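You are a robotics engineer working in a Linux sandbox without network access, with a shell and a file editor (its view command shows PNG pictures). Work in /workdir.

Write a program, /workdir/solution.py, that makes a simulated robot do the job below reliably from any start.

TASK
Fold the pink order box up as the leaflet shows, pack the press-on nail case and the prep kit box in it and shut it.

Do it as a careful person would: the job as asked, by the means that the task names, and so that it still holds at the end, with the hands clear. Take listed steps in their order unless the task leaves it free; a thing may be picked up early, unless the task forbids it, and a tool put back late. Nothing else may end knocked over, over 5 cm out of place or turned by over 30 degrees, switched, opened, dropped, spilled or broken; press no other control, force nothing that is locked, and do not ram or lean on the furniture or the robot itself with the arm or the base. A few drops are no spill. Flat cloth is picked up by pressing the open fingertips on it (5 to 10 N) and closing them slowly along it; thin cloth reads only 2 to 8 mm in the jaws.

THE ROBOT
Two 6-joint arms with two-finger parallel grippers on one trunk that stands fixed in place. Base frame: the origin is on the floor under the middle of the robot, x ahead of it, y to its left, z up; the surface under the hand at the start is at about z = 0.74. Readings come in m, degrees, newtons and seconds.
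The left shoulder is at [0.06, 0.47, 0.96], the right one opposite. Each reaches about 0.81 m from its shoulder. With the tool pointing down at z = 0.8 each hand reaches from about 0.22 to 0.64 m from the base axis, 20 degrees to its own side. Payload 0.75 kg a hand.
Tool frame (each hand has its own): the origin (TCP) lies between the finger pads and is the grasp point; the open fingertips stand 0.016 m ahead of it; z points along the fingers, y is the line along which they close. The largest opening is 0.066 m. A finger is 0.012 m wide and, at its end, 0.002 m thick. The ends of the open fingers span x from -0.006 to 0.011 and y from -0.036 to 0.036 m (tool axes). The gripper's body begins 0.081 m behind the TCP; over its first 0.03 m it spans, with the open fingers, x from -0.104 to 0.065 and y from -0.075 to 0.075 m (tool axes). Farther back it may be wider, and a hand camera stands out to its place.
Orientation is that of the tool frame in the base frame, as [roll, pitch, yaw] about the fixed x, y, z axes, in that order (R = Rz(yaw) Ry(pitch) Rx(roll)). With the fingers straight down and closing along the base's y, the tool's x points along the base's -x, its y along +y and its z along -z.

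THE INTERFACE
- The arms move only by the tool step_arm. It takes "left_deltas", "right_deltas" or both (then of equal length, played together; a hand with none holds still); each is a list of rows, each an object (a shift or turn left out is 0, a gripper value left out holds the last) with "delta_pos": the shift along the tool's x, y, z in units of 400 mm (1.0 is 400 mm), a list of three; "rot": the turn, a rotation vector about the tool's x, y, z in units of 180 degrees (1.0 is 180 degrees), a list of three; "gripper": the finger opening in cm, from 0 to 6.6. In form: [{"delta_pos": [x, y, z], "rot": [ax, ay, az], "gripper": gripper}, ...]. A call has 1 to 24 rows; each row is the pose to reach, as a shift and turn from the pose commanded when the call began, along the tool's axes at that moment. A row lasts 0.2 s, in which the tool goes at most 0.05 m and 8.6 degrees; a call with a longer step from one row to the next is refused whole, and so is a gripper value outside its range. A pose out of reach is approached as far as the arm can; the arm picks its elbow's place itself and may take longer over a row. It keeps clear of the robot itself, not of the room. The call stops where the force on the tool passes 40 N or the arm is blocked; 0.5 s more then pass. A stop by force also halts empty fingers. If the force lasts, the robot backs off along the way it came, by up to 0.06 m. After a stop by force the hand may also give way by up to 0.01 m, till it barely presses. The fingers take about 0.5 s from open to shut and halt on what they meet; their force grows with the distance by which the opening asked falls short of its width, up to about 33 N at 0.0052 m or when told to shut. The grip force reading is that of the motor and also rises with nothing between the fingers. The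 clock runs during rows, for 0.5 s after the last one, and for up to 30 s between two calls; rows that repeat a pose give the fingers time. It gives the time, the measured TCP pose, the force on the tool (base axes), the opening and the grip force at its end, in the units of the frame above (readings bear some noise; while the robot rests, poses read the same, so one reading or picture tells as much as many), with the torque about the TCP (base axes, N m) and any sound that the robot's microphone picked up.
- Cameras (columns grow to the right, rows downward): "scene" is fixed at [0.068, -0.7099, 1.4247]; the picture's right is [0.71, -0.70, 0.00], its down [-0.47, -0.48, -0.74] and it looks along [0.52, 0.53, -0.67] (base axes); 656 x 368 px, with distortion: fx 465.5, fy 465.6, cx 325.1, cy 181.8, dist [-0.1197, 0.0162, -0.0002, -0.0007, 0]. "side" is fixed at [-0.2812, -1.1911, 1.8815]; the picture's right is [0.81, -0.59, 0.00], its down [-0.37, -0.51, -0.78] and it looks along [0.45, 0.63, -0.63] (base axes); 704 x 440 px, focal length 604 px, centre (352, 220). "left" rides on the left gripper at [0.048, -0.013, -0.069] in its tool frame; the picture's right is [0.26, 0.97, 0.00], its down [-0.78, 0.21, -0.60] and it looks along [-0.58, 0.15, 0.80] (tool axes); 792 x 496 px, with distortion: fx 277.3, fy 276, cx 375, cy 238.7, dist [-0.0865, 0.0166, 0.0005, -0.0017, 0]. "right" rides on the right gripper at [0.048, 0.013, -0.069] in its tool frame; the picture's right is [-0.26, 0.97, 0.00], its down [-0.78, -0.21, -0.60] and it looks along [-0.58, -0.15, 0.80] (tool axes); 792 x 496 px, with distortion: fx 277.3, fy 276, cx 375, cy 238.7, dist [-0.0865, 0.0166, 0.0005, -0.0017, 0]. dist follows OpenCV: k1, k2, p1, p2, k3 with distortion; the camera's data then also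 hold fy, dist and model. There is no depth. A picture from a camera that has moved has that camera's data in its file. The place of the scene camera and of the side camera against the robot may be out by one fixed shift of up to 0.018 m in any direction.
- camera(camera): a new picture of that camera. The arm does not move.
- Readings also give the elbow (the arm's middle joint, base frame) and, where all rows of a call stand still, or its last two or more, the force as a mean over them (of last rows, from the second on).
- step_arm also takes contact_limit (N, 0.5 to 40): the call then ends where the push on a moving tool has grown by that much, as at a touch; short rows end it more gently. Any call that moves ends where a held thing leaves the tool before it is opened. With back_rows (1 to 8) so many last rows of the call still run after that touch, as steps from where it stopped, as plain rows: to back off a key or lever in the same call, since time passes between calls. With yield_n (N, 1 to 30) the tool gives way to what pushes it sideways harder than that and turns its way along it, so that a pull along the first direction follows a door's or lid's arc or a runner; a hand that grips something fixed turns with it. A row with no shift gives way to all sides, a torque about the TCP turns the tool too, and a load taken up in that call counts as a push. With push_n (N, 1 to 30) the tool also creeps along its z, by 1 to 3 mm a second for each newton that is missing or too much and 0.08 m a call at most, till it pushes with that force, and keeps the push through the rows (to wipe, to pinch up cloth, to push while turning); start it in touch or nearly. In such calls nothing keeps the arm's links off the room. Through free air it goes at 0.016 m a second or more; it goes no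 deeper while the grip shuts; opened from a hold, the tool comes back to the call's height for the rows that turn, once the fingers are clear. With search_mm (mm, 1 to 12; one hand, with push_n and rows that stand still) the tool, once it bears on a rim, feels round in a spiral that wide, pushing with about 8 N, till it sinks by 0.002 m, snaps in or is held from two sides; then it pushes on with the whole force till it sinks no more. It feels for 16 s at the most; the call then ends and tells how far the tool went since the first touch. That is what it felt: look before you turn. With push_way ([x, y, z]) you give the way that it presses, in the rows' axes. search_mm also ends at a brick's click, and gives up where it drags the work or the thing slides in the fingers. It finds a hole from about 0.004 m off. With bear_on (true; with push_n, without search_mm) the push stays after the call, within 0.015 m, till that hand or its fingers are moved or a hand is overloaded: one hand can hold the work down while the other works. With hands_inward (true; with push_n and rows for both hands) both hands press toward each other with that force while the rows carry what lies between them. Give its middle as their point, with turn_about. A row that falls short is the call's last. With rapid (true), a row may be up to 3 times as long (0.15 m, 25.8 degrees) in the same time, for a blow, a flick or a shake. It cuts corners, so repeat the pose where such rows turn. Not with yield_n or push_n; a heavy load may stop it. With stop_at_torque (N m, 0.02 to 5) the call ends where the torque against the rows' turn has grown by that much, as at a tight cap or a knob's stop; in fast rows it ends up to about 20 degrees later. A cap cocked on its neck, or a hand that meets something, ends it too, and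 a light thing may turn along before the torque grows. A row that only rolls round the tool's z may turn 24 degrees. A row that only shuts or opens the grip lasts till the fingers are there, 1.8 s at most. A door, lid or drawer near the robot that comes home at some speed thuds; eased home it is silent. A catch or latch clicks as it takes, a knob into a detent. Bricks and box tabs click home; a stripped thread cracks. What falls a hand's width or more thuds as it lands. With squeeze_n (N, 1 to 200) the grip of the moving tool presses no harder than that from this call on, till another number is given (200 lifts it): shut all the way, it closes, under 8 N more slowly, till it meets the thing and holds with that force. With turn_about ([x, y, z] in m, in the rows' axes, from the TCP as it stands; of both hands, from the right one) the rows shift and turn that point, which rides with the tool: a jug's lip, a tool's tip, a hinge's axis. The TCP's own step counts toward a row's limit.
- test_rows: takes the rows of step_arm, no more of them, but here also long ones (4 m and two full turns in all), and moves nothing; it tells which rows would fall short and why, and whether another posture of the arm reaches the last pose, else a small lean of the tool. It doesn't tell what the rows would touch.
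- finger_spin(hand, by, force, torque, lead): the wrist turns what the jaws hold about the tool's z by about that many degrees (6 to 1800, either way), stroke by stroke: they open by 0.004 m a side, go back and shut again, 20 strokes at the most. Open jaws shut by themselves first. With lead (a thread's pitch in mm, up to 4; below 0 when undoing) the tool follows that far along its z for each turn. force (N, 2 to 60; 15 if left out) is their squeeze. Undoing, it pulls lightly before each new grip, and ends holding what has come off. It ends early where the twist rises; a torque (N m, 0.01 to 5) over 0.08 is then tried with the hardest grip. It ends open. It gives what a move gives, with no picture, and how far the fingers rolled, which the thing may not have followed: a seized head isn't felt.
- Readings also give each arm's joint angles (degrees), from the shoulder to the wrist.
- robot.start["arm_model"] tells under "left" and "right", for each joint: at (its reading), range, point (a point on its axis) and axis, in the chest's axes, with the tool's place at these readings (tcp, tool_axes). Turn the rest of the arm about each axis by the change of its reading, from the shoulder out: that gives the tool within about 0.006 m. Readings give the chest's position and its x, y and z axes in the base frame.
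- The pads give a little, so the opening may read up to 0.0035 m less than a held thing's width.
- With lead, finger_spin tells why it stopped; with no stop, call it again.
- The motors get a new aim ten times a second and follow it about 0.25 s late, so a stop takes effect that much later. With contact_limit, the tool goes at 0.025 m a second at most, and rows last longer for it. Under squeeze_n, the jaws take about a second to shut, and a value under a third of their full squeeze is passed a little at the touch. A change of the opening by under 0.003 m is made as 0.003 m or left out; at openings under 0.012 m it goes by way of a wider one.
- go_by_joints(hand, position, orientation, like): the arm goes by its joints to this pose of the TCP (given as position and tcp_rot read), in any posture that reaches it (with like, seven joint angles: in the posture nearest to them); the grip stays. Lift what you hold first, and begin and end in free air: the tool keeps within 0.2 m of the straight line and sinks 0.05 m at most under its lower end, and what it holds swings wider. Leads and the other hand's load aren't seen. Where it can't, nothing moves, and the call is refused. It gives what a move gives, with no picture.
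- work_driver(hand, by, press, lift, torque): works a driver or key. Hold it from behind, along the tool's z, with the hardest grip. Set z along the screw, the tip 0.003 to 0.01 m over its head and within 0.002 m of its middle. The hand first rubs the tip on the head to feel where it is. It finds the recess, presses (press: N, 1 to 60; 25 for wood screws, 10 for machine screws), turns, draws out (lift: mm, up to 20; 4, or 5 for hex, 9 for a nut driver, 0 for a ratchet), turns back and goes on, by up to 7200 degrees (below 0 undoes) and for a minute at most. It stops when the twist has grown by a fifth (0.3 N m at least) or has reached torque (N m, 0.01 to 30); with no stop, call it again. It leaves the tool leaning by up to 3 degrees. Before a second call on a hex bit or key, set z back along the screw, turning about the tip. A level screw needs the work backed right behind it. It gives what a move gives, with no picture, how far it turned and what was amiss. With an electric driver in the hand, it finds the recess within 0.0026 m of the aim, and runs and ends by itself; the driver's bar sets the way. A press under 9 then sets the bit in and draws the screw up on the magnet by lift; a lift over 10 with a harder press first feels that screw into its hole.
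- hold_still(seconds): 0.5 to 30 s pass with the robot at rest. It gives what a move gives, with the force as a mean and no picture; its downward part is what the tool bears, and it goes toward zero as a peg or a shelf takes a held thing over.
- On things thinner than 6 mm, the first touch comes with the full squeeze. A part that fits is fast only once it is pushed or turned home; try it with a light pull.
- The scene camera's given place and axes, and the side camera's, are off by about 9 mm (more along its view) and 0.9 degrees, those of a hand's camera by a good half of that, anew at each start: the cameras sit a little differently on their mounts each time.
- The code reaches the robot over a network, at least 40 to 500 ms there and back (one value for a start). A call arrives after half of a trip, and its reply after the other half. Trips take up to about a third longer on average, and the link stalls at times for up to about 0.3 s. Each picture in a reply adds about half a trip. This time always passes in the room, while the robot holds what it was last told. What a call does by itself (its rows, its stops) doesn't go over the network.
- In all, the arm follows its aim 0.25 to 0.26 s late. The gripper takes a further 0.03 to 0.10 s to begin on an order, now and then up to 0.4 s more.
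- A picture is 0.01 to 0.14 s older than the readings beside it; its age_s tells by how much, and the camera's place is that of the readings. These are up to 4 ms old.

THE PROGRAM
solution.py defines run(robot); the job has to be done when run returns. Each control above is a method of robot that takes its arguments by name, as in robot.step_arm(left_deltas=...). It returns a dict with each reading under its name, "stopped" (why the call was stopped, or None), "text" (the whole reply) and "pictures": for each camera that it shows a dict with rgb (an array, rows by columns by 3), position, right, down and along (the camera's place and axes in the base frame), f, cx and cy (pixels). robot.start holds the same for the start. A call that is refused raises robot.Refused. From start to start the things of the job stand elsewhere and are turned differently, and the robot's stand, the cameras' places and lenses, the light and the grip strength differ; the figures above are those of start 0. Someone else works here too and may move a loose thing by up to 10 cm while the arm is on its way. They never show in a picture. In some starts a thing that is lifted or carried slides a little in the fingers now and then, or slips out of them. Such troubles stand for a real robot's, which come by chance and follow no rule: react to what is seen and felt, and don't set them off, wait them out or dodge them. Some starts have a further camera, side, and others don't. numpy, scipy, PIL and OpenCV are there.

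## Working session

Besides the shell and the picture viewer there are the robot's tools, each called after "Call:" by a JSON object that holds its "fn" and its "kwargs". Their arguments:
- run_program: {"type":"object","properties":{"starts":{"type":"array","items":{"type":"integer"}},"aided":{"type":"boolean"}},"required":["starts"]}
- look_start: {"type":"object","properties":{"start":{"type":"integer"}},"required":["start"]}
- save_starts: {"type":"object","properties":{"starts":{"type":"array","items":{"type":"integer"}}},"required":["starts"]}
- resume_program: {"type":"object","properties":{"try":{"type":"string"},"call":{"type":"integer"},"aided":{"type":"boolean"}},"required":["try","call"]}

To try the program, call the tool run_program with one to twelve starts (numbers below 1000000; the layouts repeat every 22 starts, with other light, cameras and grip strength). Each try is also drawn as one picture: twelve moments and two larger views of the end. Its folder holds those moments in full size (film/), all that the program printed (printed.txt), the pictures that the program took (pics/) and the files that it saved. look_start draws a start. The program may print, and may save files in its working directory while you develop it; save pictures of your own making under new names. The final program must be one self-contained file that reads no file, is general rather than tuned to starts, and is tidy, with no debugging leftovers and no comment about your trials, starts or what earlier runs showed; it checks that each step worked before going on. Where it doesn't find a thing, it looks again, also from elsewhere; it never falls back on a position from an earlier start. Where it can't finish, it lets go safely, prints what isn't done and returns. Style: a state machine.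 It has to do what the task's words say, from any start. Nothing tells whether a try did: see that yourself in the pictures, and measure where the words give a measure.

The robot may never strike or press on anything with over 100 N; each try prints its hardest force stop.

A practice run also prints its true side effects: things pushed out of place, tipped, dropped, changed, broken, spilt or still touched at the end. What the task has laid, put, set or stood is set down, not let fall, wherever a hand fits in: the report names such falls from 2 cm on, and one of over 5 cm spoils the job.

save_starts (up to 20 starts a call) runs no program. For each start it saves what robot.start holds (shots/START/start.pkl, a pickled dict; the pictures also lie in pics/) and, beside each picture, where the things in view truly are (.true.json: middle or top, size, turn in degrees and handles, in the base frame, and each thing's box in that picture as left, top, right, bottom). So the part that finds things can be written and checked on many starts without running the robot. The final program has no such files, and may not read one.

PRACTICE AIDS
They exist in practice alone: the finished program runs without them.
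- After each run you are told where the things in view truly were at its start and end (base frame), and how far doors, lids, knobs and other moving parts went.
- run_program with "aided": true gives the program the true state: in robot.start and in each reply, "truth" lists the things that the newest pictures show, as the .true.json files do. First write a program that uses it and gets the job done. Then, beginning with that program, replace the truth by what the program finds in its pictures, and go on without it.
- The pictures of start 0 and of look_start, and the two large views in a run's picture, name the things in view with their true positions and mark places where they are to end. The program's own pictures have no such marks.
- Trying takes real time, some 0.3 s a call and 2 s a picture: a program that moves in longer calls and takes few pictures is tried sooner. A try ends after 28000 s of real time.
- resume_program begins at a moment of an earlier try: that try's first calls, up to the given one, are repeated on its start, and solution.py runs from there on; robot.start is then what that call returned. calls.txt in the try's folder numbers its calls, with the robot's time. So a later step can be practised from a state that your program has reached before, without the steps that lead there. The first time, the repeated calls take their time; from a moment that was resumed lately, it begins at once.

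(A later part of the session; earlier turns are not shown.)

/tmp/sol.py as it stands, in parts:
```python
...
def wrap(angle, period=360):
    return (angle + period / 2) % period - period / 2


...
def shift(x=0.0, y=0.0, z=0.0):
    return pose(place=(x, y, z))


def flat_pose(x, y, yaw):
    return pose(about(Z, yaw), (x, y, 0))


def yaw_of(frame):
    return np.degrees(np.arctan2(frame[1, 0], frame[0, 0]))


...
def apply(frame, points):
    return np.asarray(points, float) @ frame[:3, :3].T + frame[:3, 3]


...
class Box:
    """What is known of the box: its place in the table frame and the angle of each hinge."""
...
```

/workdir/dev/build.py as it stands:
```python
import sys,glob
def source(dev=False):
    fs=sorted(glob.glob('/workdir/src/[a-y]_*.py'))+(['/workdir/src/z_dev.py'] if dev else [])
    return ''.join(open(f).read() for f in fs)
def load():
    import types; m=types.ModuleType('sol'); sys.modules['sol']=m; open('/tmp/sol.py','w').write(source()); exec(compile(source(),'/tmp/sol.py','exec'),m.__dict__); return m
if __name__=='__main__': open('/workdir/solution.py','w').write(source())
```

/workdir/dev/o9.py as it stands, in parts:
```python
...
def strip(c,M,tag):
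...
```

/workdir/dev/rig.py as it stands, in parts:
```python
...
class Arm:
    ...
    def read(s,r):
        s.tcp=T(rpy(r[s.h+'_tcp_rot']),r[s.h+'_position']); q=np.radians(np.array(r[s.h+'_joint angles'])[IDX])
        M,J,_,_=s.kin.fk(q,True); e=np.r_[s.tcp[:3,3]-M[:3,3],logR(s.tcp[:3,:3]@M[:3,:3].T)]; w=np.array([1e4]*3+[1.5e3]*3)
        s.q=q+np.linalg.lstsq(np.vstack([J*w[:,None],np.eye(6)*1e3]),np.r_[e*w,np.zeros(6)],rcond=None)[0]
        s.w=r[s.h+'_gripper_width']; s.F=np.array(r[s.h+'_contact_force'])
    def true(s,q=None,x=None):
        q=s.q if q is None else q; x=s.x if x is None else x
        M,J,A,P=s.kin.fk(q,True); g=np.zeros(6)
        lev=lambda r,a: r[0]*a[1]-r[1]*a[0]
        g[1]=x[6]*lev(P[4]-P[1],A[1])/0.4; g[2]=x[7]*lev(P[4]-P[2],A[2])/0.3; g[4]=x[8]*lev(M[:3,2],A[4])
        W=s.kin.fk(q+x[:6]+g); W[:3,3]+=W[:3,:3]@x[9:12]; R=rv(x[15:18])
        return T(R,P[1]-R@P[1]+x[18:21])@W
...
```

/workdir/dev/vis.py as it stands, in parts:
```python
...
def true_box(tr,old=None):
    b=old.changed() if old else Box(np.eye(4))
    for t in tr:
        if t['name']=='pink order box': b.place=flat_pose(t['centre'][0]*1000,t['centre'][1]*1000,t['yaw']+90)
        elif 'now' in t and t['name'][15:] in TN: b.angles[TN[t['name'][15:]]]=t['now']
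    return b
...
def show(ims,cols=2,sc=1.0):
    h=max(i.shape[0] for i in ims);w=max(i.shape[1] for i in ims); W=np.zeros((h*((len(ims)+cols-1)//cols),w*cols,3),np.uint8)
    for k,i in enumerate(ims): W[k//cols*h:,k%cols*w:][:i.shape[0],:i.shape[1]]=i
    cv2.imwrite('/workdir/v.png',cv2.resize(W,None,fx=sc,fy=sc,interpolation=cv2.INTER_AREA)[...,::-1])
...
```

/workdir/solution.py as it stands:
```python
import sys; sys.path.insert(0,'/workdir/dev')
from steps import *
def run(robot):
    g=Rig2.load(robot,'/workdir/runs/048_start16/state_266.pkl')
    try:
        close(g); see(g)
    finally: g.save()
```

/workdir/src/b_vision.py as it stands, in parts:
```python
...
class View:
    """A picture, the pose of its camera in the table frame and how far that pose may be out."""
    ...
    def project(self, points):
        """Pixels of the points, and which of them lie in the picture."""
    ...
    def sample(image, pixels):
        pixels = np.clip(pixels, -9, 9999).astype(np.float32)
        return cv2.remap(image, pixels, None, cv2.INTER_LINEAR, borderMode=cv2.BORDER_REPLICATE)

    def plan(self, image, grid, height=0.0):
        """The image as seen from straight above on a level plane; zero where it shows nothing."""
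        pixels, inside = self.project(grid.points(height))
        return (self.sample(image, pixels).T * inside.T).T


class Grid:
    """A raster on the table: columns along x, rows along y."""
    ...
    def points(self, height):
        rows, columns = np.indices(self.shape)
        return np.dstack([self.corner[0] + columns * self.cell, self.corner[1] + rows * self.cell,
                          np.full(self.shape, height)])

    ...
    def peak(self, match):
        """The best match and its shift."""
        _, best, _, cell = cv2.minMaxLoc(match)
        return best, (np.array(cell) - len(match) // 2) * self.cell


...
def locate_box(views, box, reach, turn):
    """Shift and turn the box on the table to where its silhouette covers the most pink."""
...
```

View /workdir/v2.png

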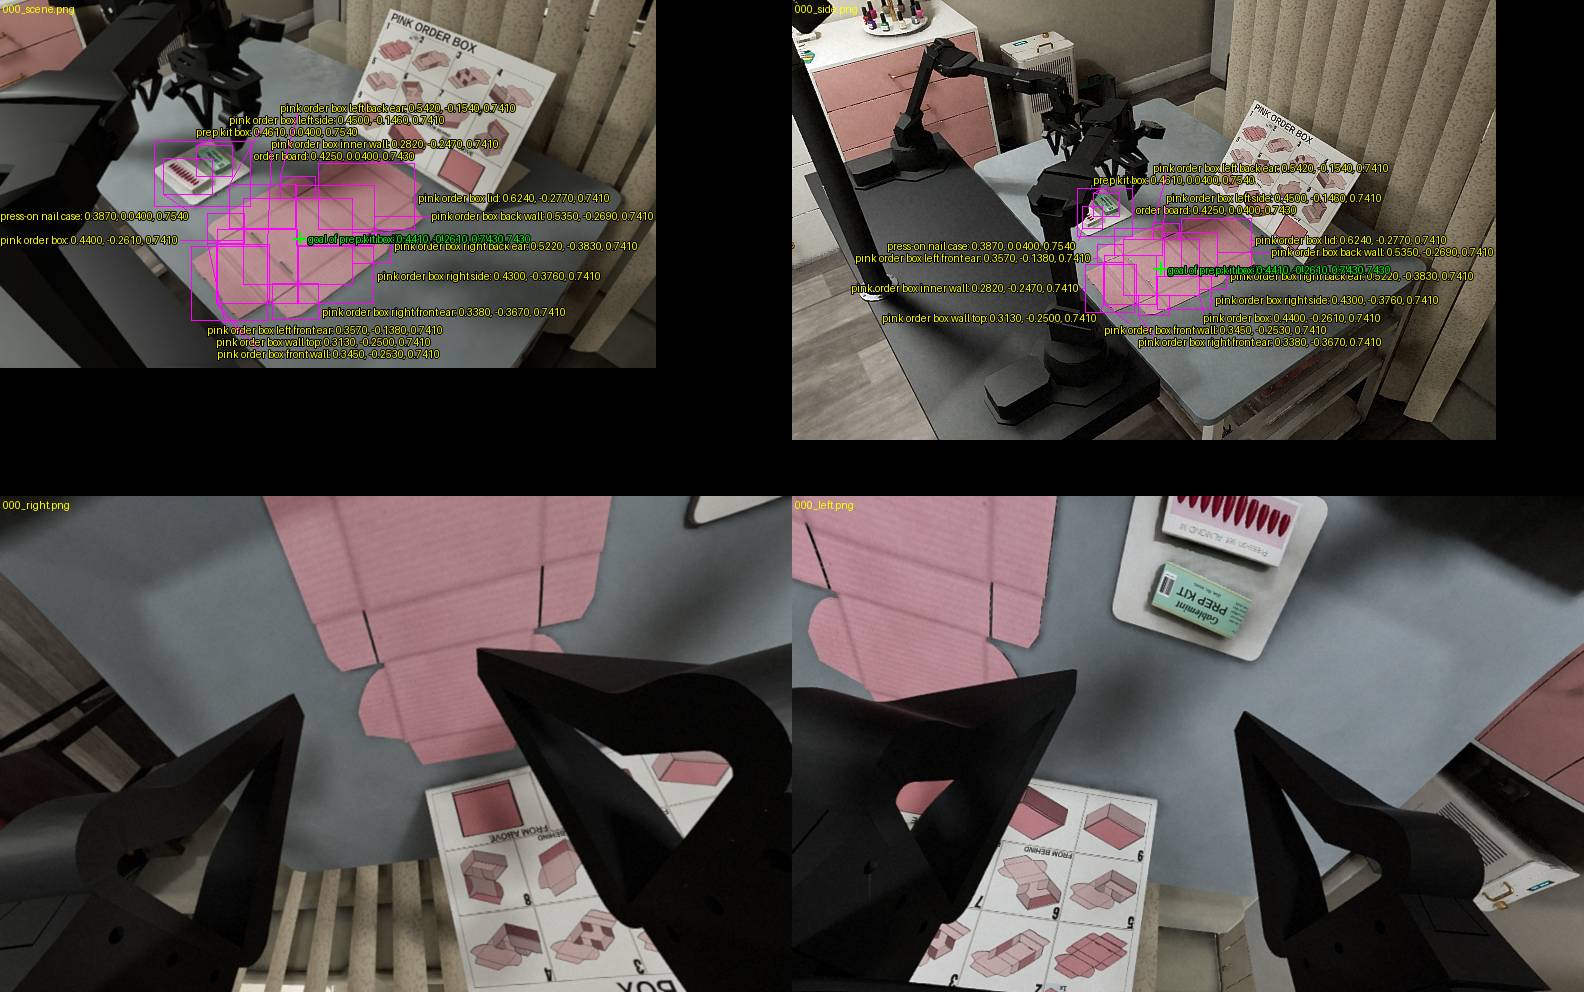

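```bash
cd /workdir; python3 - <<'E'
import pickle,json,numpy as np
np.set_printoptions(precision=0,suppress=True)
for s in range(22):
    st=pickle.load(open(f'shots/{s}/start.pkl','rb'))
    T={}
    for c in st['pictures']:
        for t in json.load(open(f'shots/{s}/pics/000_{c}.true.json'))['things']: T[t['name']]=t
    f=lambda n:(f"{T[n]['centre'][0]*1000:.0f},{T[n]['centre'][1]*1000:.0f},{T[n]['yaw']:.0f}" if n in T else '-')
    oth=[n for n in T if not n.startswith('pink') and n not in('order board','press-on nail case','prep kit box')]
    print(s,'box',f('pink order box'),'board',f('order board'),'case',f('press-on nail case'),'kit',f('prep kit box'),'L',np.array(st['left_position'])*1000,'R',np.array(st['right_position'])*1000,'side' in st['pictures'],np.array(st['pictures']['scene']['position'])*1000,[(n[:7],f(n)) for n in oth])
print(st['chest position'],st['chest axes'])
E
for r in 041 042 043 048 053; do echo "== $r"; tail -n +2 runs/${r}_start16/solution.py | head -30; done
```

```text
0 box 440,-261,-95 board 425,40,-90 case 387,40,-87 kit 461,40,-95 L [349.  56. 969.] R [ 326. -262. 1056.] True [  68. -710. 1425.] []
1 box 360,-262,-93 board 325,40,-90 case 287,40,-87 kit 361,40,-95 L [347.  68. 969.] R [ 443. -396. 1066.] True [   62. -1059.  1608.] []
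2 box 389,-212,-97 board - case 337,90,-87 kit 411,90,-95 L [ 289.   33. 1055.] R [ 404. -259.  974.] True [ 202. -710. 1411.] []
3 box 338,-107,-92 board 325,190,-90 case 287,190,-87 kit 361,190,-95 L [386. 161. 971.] R [ 382. -170.  968.] True [ 273. -652. 1357.] []
4 box 350,-142,-89 board 325,140,-90 case 287,140,-87 kit 361,140,-95 L [384. 166. 976.] R [ 319. -155. 1043.] True [ 246.  648. 1399.] []
5 box 335,-162,-85 board 325,140,-90 case 287,140,-87 kit 361,140,-95 L [ 282.   71. 1074.] R [ 349. -230. 1031.] True [ 250. -686. 1523.] []
6 box 369,-259,-84 board 325,40,-90 case 287,40,-87 kit 361,40,-95 L [ 289.   18. 1037.] R [ 361. -341. 1055.] True [ 843.  192. 1502.] []
7 box 401,-261,-86 board 375,40,-90 case 337,40,-87 kit 411,40,-95 L [354.   4. 979.] R [ 445. -380. 1003.] True [ 831.  142. 1591.] []
8 box 370,-149,-89 board 325,140,-90 case 287,140,-87 kit 361,140,-95 L [ 280.   77. 1051.] R [ 316. -162. 1070.] True [ -53. -995. 1481.] []
9 box 357,-250,-95 board 325,40,-90 case 287,40,-87 kit 361,40,-95 L [ 289.   24. 1039.] R [ 440. -378. 1072.] True [ 218. -854. 1380.] []
10 box 344,-152,-89 board 325,140,-90 case 287,140,-87 kit 361,140,-95 L [ 338.  107. 1035.] R [ 368. -198.  973.] True [  311. -1296.  1844.] []
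11 box 381,-145,-92 board 325,140,-90 case 287,140,-87 kit 361,140,-95 L [ 268.  111. 1074.] R [ 354. -221. 1004.] True [ 224.  535. 1530.] []
12 box 358,-155,-87 board 325,140,-90 case 287,140,-87 kit 361,140,-95 L [ 274.   96. 1065.] R [ 364. -206. 1012.] True [ 153. -886. 1732.] []
13 box 344,-156,-87 board 325,140,-90 case 287,140,-87 kit 361,140,-95 L [ 330.  128. 1018.] R [ 446. -248.  976.] True [ 383. -721. 1417.] []
14 box 324,-212,-96 board 325,90,-90 case 287,90,-87 kit 361,90,-95 L [ 338.  107. 1034.] R [ 347. -235. 1048.] True [ 337. -777. 1330.] []
15 box 290,-211,-95 board 323,97,-89 case 285,96,-86 kit 359,98,-94 L [350.  53. 998.] R [ 464. -336. 1008.] True [ 882.  663. 1653.] []
16 box 321,-55,-88 board - case 287,240,-87 kit 361,240,-95 L [ 306.  179. 1066.] R [343. -87. 986.] True [ 730.  424. 1570.] []
17 box 412,-200,-95 board 375,90,-90 case 337,90,-87 kit 411,90,-95 L [ 287.   45. 1052.] R [ 388. -331. 1034.] True [ 298.  851. 1607.] []
18 box 345,-159,-86 board 325,140,-90 case 287,140,-87 kit 361,140,-95 L [342.  92. 981.] R [ 322. -147. 1018.] True [ 753. -424. 1528.] []
19 box 343,-155,-86 board - case 287,140,-87 kit 361,140,-95 L [ 273.   98. 1067.] R [ 371. -193.  986.] True [ 248.  662. 1343.] []
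20 box 387,-202,-90 board 375,90,-90 case 337,90,-87 kit 411,90,-95 L [346.  74. 969.] R [ 412. -334. 1055.] True [  320. -1168.  1520.] []
21 box 353,-160,-98 board 325,140,-90 case 287,140,-87 kit 361,140,-95 L [332. 123. 996.] R [ 388. -155.  972.] True [ 244. -722. 1447.] []
[0.0001, 0.0001, 0.9599] [[1.0, -0.0002, 0.0], [0.0002, 1.0, 0.0], [0.0, 0.0, 1.0]]
== 041
from steps import *
def run(robot):
    g=Rig2.load(robot,'/workdir/runs/036_start16/state_183.pkl')
    try:
        L=lambda u,z,t=0:at([u/1000,0,z/1000],O(1,t,90,0)); g.skip=('front','top','inner','back','lid','flap'); A=g.arm['left']
        g.go(left=L(-63.3,25),grip={'left':0.025},hold=2); g.go(left=L(-63.3,20),hold=1)
        g.go(left=L(-63.3,20),grip={'left':0},hold=5,squeeze_n=200,free=False)
        g.go(left=[(L(-63.3,19),[0,0,-15]),(L(-63.3,13),[0,0,-20])],dp=0.002,hold=1,free=False); print(angs(g,*FW),snd(g),[k for k in g.last if 'hear' in k])
        G=inv(g.B)@A.true(); g.go(left=(G,[0,0,-8]),free=False); see(g); g.ckpt('clicked')
        z0=chain_lift(g,-1,'flap',(294.5,0),(-1,0),180,BW,lambda a:bw(a,0.5*a,0),amax=20); g.ckpt('lifted'); see(g); print(g.truth())
    finally: g.save()
== 042
from steps import *
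def run(robot):
    g=Rig2.load(robot,'/workdir/runs/041_start16/state_190.pkl')
    g.ang=dict(sideL=90,sideR=90,fearL=90,fearR=90,bearL=84,bearR=84,front=90,top=90,inner=90)
    try:
        tb(g); back1(g); see(g); print(g.truth()); g.ckpt('back')
        crush_flap(g); g.ckpt('crushed')
        for t in (5,15,30,30,30,30): wait(g,t); print(t,angs(g,*BW))
    finally: g.save()
== 043
from steps import *
def run(robot):
    g=Rig2.load(robot,'/workdir/runs/041_start16/state_190.pkl')
    g.ang=dict(sideL=90,sideR=90,fearL=90,fearR=90,bearL=84,bearR=84,front=90,top=90,inner=90)
    try:
        tb(g); back1(g); turn_back(g); see(g); g.ckpt('turned')
        wing(g,1); see(g); g.ckpt('wingL'); wing(g,-1); away(g,1,x=0.4); away(g,-1,x=0.4); see(g); print(g.truth()); g.ckpt('wings')
    finally: g.save()
== 048
from steps import *
def run(robot):
    g=Rig2.load(robot,'/workdir/runs/041_start16/state_190.pkl')
    g.ang=dict(sideL=90,sideR=90,fearL=90,fearR=90,bearL=84,bearR=84,front=90,top=90,inner=90)
    try:
        tb(g); back1(g,fmax=100,fr=56); turn_back(g); see(g)
        wing(g,1,amax=155); wing(g,-1,amax=157); need(g,'left lid wing',85); need(g,'right lid wing',85); away(g,-1,y=0.3,z=0.92); see(g); g.ckpt('wings')
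        pack(g,'press-on nail case',-0.019,16); pack(g,'prep kit box',0.031,-6); g.ckpt('packed')
        grab_front(g); turn(g,0.33,-0.10,-90); raise2(g); need(g,'back wall',35); see(g); g.ckpt('raised')
        close(g); see(g)
    finally: g.save()
== 053
from steps import *
def run(robot):
    g=Rig2.load(robot,'/workdir/runs/048_start16/state_266.pkl')
    try:
        close(g); see(g)
    finally: g.save()
```

```bash
cd /workdir; cat > dev/t2.py <<'E'
from vis import *
ims=[]
for s in (3,4,8,10,13,16,18,21):
    st=pickle.load(open(f'/workdir/shots/{s}/start.pkl','rb'))
    T={t['name']:t for c in st['pictures'] for t in json.load(open(f'/workdir/shots/{s}/pics/000_{c}.true.json'))['things']}
    c=np.array(T['press-on nail case']['centre'])*1000+[38,0,0]
    v=View(st['pictures']['left']); g=Grid(c,110,0.6)
    ims.append(np.clip(v.plan(v.colour,g,21),0,255).astype(np.uint8)[::-1])
show(ims,4)
print(np.degrees(0),st['arm_model']['left']['range'],st['arm_model']['right']['range'])
E
cd dev; python3 t2.py
```

```text
0.0 [[-175.0, 175.0], [-104.0, 70.0], [0.0, 0.0], [2.0, 178.0], [-175.0, 175.0], [-105.0, 126.0], [-175.0, 175.0]] [[-175.0, 175.0], [-104.0, 70.0], [0.0, 0.0], [2.0, 178.0], [-175.0, 175.0], [-105.0, 126.0], [-175.0, 175.0]]
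```

View /workdir/v.png

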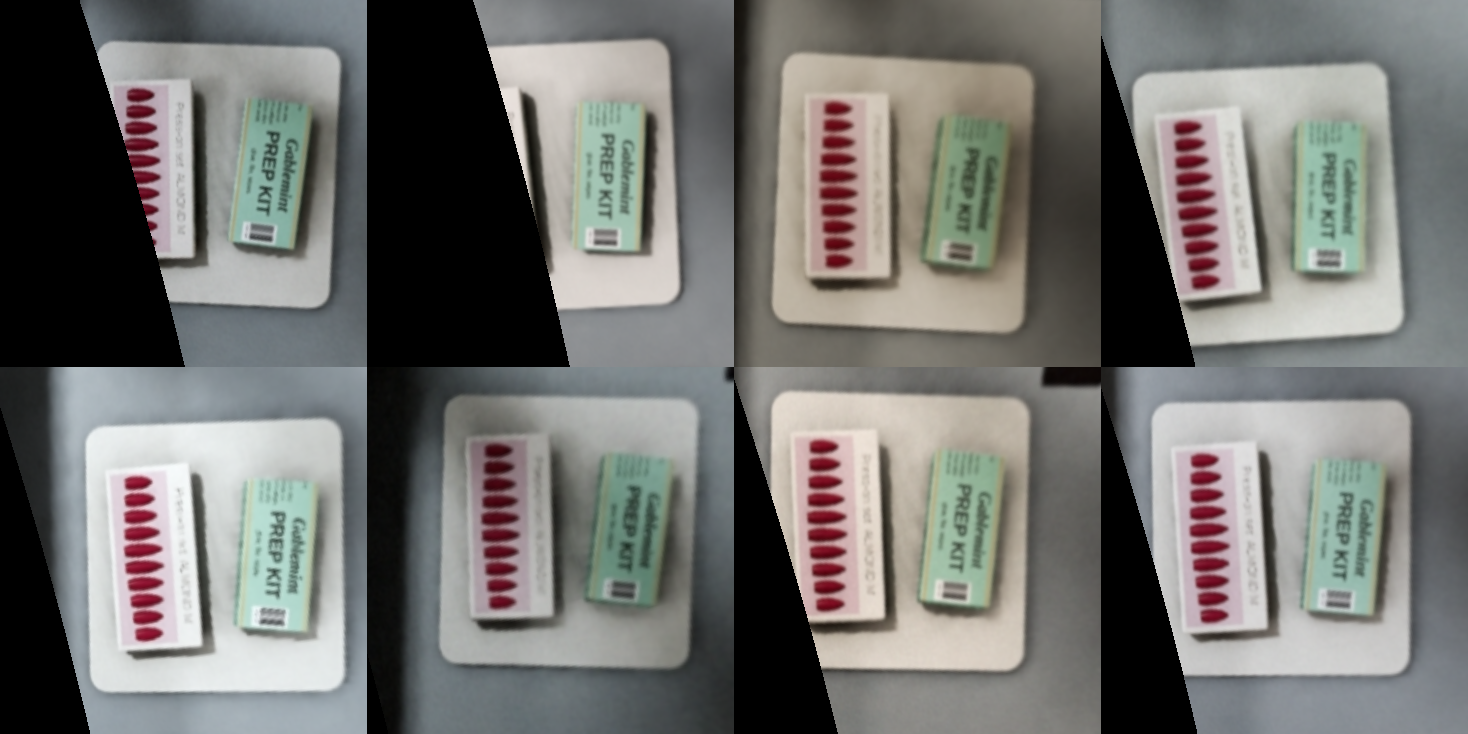

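```bash
cd /workdir; cat > src/c_things.py <<'E'


# ---------------------------------------------------------------- seeing the loose things

Kind = namedtuple("Kind", "name width length height top margin feature pattern grain threshold")


def case_pattern(x, y):
    """Ten crimson nails, shorter toward the ends of their row, on a lilac strip."""
    along = (x + 7) / (10.8 - 0.06 * np.abs(y))
    half_width = 4.2 * np.sqrt(np.clip(np.minimum(1 - np.maximum(along, 0) ** 1.6, 6 * (along + 1)), 0, 1))
    nails = (np.abs(wrap(y - 5.1, 10.2)) < half_width) & (np.abs(y) < 51)
    return nails + 0.15 * ((np.abs(x + 7) < 16.5) & (np.abs(y) < 52))


def kit_pattern(x, y):
    return 1.0 * ((np.abs(x) < 21) & (np.abs(y) < 45))


def board_pattern(x, y):
    """A bright rim inside a dark one."""
    outside = np.maximum(np.abs(x) - 77, np.abs(y) - 82)
    return -np.sign(outside) * np.clip(1.3 - np.abs(outside) / 8, 0, 1)


def local_contrast(view):
    brightness = np.log(np.maximum(view.light, 35))
    return np.clip(brightness - cv2.GaussianBlur(brightness, (0, 0), 6), -0.06, 0.06)


CASE = Kind("nail case", 52, 112, 15, 19, 0, lambda view: np.clip(view.pink, 0, 0.4), case_pattern, 0.04, 0.6)
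KIT = Kind("prep kit box", 42, 90, 16, 20, 8, lambda view: np.clip(-view.pink, -0.02, 0.1), kit_pattern, 0.015, 0.6)
BOARD = Kind("board", 160, 170, 6, 6, 8, local_contrast, board_pattern, 0.01, 0.3)


def likeness(image, pattern, grain):
    """Correlation of the pattern with each window of the image; contrast below the grain counts for little."""
    pattern = (pattern - pattern.mean()) / pattern.std() / pattern.size
    window = np.full_like(pattern, 1 / pattern.size)
    mean, square = (cv2.matchTemplate(layer, window, cv2.TM_CCORR) for layer in (image, image * image))
    return cv2.matchTemplate(image, pattern, cv2.TM_CCORR) / np.sqrt(np.maximum(square - mean ** 2, 0) + grain ** 2)


def match_thing(view, feature, kind, near, reach, cell, yaws):
    half = np.array([kind.width, kind.length]) / 2 + kind.margin
    x, y = np.meshgrid(*[np.arange(-int(size / cell) - 1 / 3, int(size / cell) + 0.5, 1 / 3) * cell for size in half])
    pattern = cv2.resize(kind.pattern(x, y).astype(np.float32), None, fx=1 / 3, fy=1 / 3, interpolation=cv2.INTER_AREA)
    grid = Grid(near, np.linalg.norm(half) + reach, cell)
    plan = view.plan(feature, grid, kind.top)
    matches = []
    for yaw in yaws:
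        turned = cv2.warpAffine(plan, cv2.getRotationMatrix2D((grid.middle, grid.middle), float(yaw), 1), grid.shape)
        score, move = grid.peak(likeness(turned, pattern, kind.grain))
        matches.append((score, flat_pose(*near[:2], yaw) @ shift(*move)))
    return max(matches, key=lambda match: match[0])


def find_thing(views, kind, near, reach):
    """The pose on the table of a thing that lies within reach of a point, or None."""
    matches = []
    for view in views:
        feature = kind.feature(view)
        _, rough = match_thing(view, feature, kind, near, reach, 2.5, np.arange(-90, 90, 4))
        yaws = yaw_of(rough) + np.add.outer([0, 180], np.arange(-4, 4.1, 1)).ravel()
        matches.append(match_thing(view, feature, kind, rough[:3, 3], 12, 1.0, yaws))
    score, place = max(matches, key=lambda match: match[0])
    return place if score > kind.threshold else None
E
python3 - <<'E'
import re
p='/workdir/src/b_vision.py'; s=open(p).read()
s=s.replace("(np.array(cell) - len(match) // 2) * self.cell","(np.array(cell) - np.array(match.shape[::-1]) // 2) * self.cell")
open(p,'w').write(s)
E
cat > dev/t3.py <<'E'
from vis import *
import sol
acc={k.name:[] for k in (CASE,KIT,BOARD)}
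for s in range(22):
    st=pickle.load(open(f'/workdir/shots/{s}/start.pkl','rb'))
    T={t['name']:t for c in st['pictures'] for t in json.load(open(f'/workdir/shots/{s}/pics/000_{c}.true.json'))['things']}
    V={c:View(p) for c,p in st['pictures'].items()}
    t=time.time(); b=locate_box(list(V.values()),Box(flat_pose(380,-100,0)),260,30); tb=true_box(T.values()); t=time.time()-t
    o=[f"{s} box {(b.place-tb.place)[:2,3]} {yaw_of(b.place)-yaw_of(tb.place):.0f} t{t:.1f}"]
    c0=np.array(T['press-on nail case']['centre'])*1000
    for k,c in ((CASE,c0),(KIT,c0+[74,0,0]),(BOARD,c0+[38,0,0])):
        o.append('|')
        for cam in('left','scene'):
            v=V[cam]; f=k.feature(v); t=time.time(); sc,r=match_thing(v,f,k,np.array([380,150]),220,2.5,np.arange(-90,90,4))
            R=[match_thing(v,f,k,r[:3,3],12,1.0,yaw_of(r)+d+np.arange(-4,4.1,1)) for d in(0,180)]; sc,r=max(R,key=lambda m:m[0])
            e=np.linalg.norm(r[:2,3]-c[:2]); o.append(f'{sc:.2f}'+(f'/{min(m[0] for m in R):.2f} y{yaw_of(r):.0f}' if k is CASE and cam=='left' else '')+f' e{e:.0f}')
            if cam=='left' and e<45 and sc>(0.75 if k is not BOARD else .35):
                g=Grid([0,0],95,0.4); P=g.points(k.top); r=flat_pose(*r[:2,3],wrap(yaw_of(r),180)); px,ins=v.project(apply(r,P)); im=v.sample(v.colour,px); acc[k.name].append(im/im[200:280,200:280].mean())
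    print(*o,round(time.time()-t,1))
ims=[np.clip(np.median(a,0)*130,0,255).astype(np.uint8)[::-1].copy() for a in acc.values()]
for im,k in zip(ims,(CASE,KIT,BOARD)):
    for x in(-1,1):
        for y in(-1,1): cv2.drawMarker(im,(237+int(x*k.width/0.8),237+int(y*k.length/0.8)),(0,0,255),cv2.MARKER_CROSS,14)
x,y=np.meshgrid(*[np.arange(-237,238)*.4]*2); ims.append(np.dstack([255-case_pattern(x,y)*200]*3).astype(np.uint8))
show(ims,4)
E
cd dev; python3 t3.py
```

```text
0 box [16. 17.] 2 t1.1 | 0.90/0.88 y1 e18 0.73 e20 | 0.75 e16 0.67 e9 | 0.37 e26 0.34 e16 0.5
1 box [32. 26.] 0 t0.8 | 0.72/0.71 y13 e5 0.71 e53 | 0.76 e4 0.64 e57 | 0.36 e2 0.27 e41 0.6
2 box [-1.  8.] -2 t0.7 | 0.85/0.84 y3 e25 0.71 e18 | 0.76 e23 0.75 e20 | 0.34 e25 0.31 e14 0.6
3 box [-6. 11.] 2 t0.8 | 0.72/0.70 y5 e29 0.77 e57 | 0.77 e18 0.74 e61 | 0.44 e19 0.36 e275 0.7
4 box [ 2. -2.] -1 t0.7 | 0.44/0.18 y89 e179 0.84 e41 | 0.75 e4 0.77 e28 | 0.40 e4 0.38 e27 0.6
5 box [ 5. 10.] 1 t0.7 | 0.86/0.85 y4 e22 0.79 e30 | 0.77 e22 0.76 e34 | 0.40 e218 0.32 e32 0.5
6 box [ -5. -21.] 3 t0.7 | 0.90/0.87 y2 e21 0.74 e29 | 0.79 e26 0.67 e19 | 0.42 e25 0.33 e369 0.7
7 box [-1. -3.] -1 t0.7 | 0.90/0.87 y2 e15 0.79 e27 | 0.81 e12 0.73 e24 | 0.43 e14 0.38 e18 0.6
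8 box [ 10. -11.] -1 t0.7 | 0.89/0.87 y1 e3 0.75 e28 | 0.81 e9 0.72 e52 | 0.45 e5 0.33 e35 0.6
9 box [ 11. -10.] 2 t0.7 | 0.91/0.88 y6 e16 0.75 e41 | 0.76 e12 0.68 e45 | 0.36 e9 0.32 e26 0.5
10 box [4. 4.] -1 t0.7 | 0.89/0.87 y6 e14 0.72 e20 | 0.77 e13 0.52 e29 | 0.38 e243 0.26 e220 0.6
11 box [ -5. -15.] -1 t0.7 | 0.87/0.85 y2 e5 0.87 e20 | 0.74 e6 0.78 e12 | 0.39 e5 0.38 e10 0.5
12 box [-14.  -5.] 0 t0.7 | 0.83/0.82 y-3 e21 0.60 e36 | 0.72 e22 0.68 e37 | 0.39 e28 0.26 e215 0.7
13 box [-4. -8.] 0 t0.8 | 0.92/0.89 y4 e21 0.74 e20 | 0.72 e19 0.65 e28 | 0.36 e23 0.29 e11 0.5
14 box [  8. -12.] 0 t1.2 | 0.85/0.83 y6 e16 0.77 e10 | 0.69 e13 0.62 e29 | 0.52 e15 0.29 e18 0.6
15 box [-2.  7.] -4 t0.9 | 0.89/0.87 y2 e5 0.64 e42 | 0.76 e2 0.68 e25 | 0.47 e5 0.26 e56 0.6
16 box [11. -9.] -2 t0.7 | 0.90/0.87 y1 e21 0.78 e12 | 0.80 e16 0.75 e4 | 0.46 e21 0.37 e303 0.7
17 box [-8. -8.] -1 t0.7 | 0.86/0.85 y4 e26 0.82 e13 | 0.82 e35 0.83 e11 | 0.47 e31 0.32 e19 0.5
18 box [-5. -1.] -1 t0.7 | 0.86/0.84 y2 e18 0.69 e4 | 0.76 e17 0.55 e9 | 0.34 e221 0.31 e242 0.6
19 box [ 1. -1.] -4 t0.7 | 0.91/0.88 y1 e8 0.83 e14 | 0.73 e5 0.78 e1 | 0.39 e13 0.38 e1 0.8
20 box [ 5. 26.] 0 t0.7 | 0.91/0.89 y4 e12 0.73 e53 | 0.80 e12 0.72 e55 | 0.36 e11 0.32 e34 0.7
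21 box [-5.  0.] 2 t0.7 | 0.89/0.87 y3 e8 0.76 e25 | 0.77 e10 0.68 e30 | 0.36 e18 0.31 e225 0.8
```

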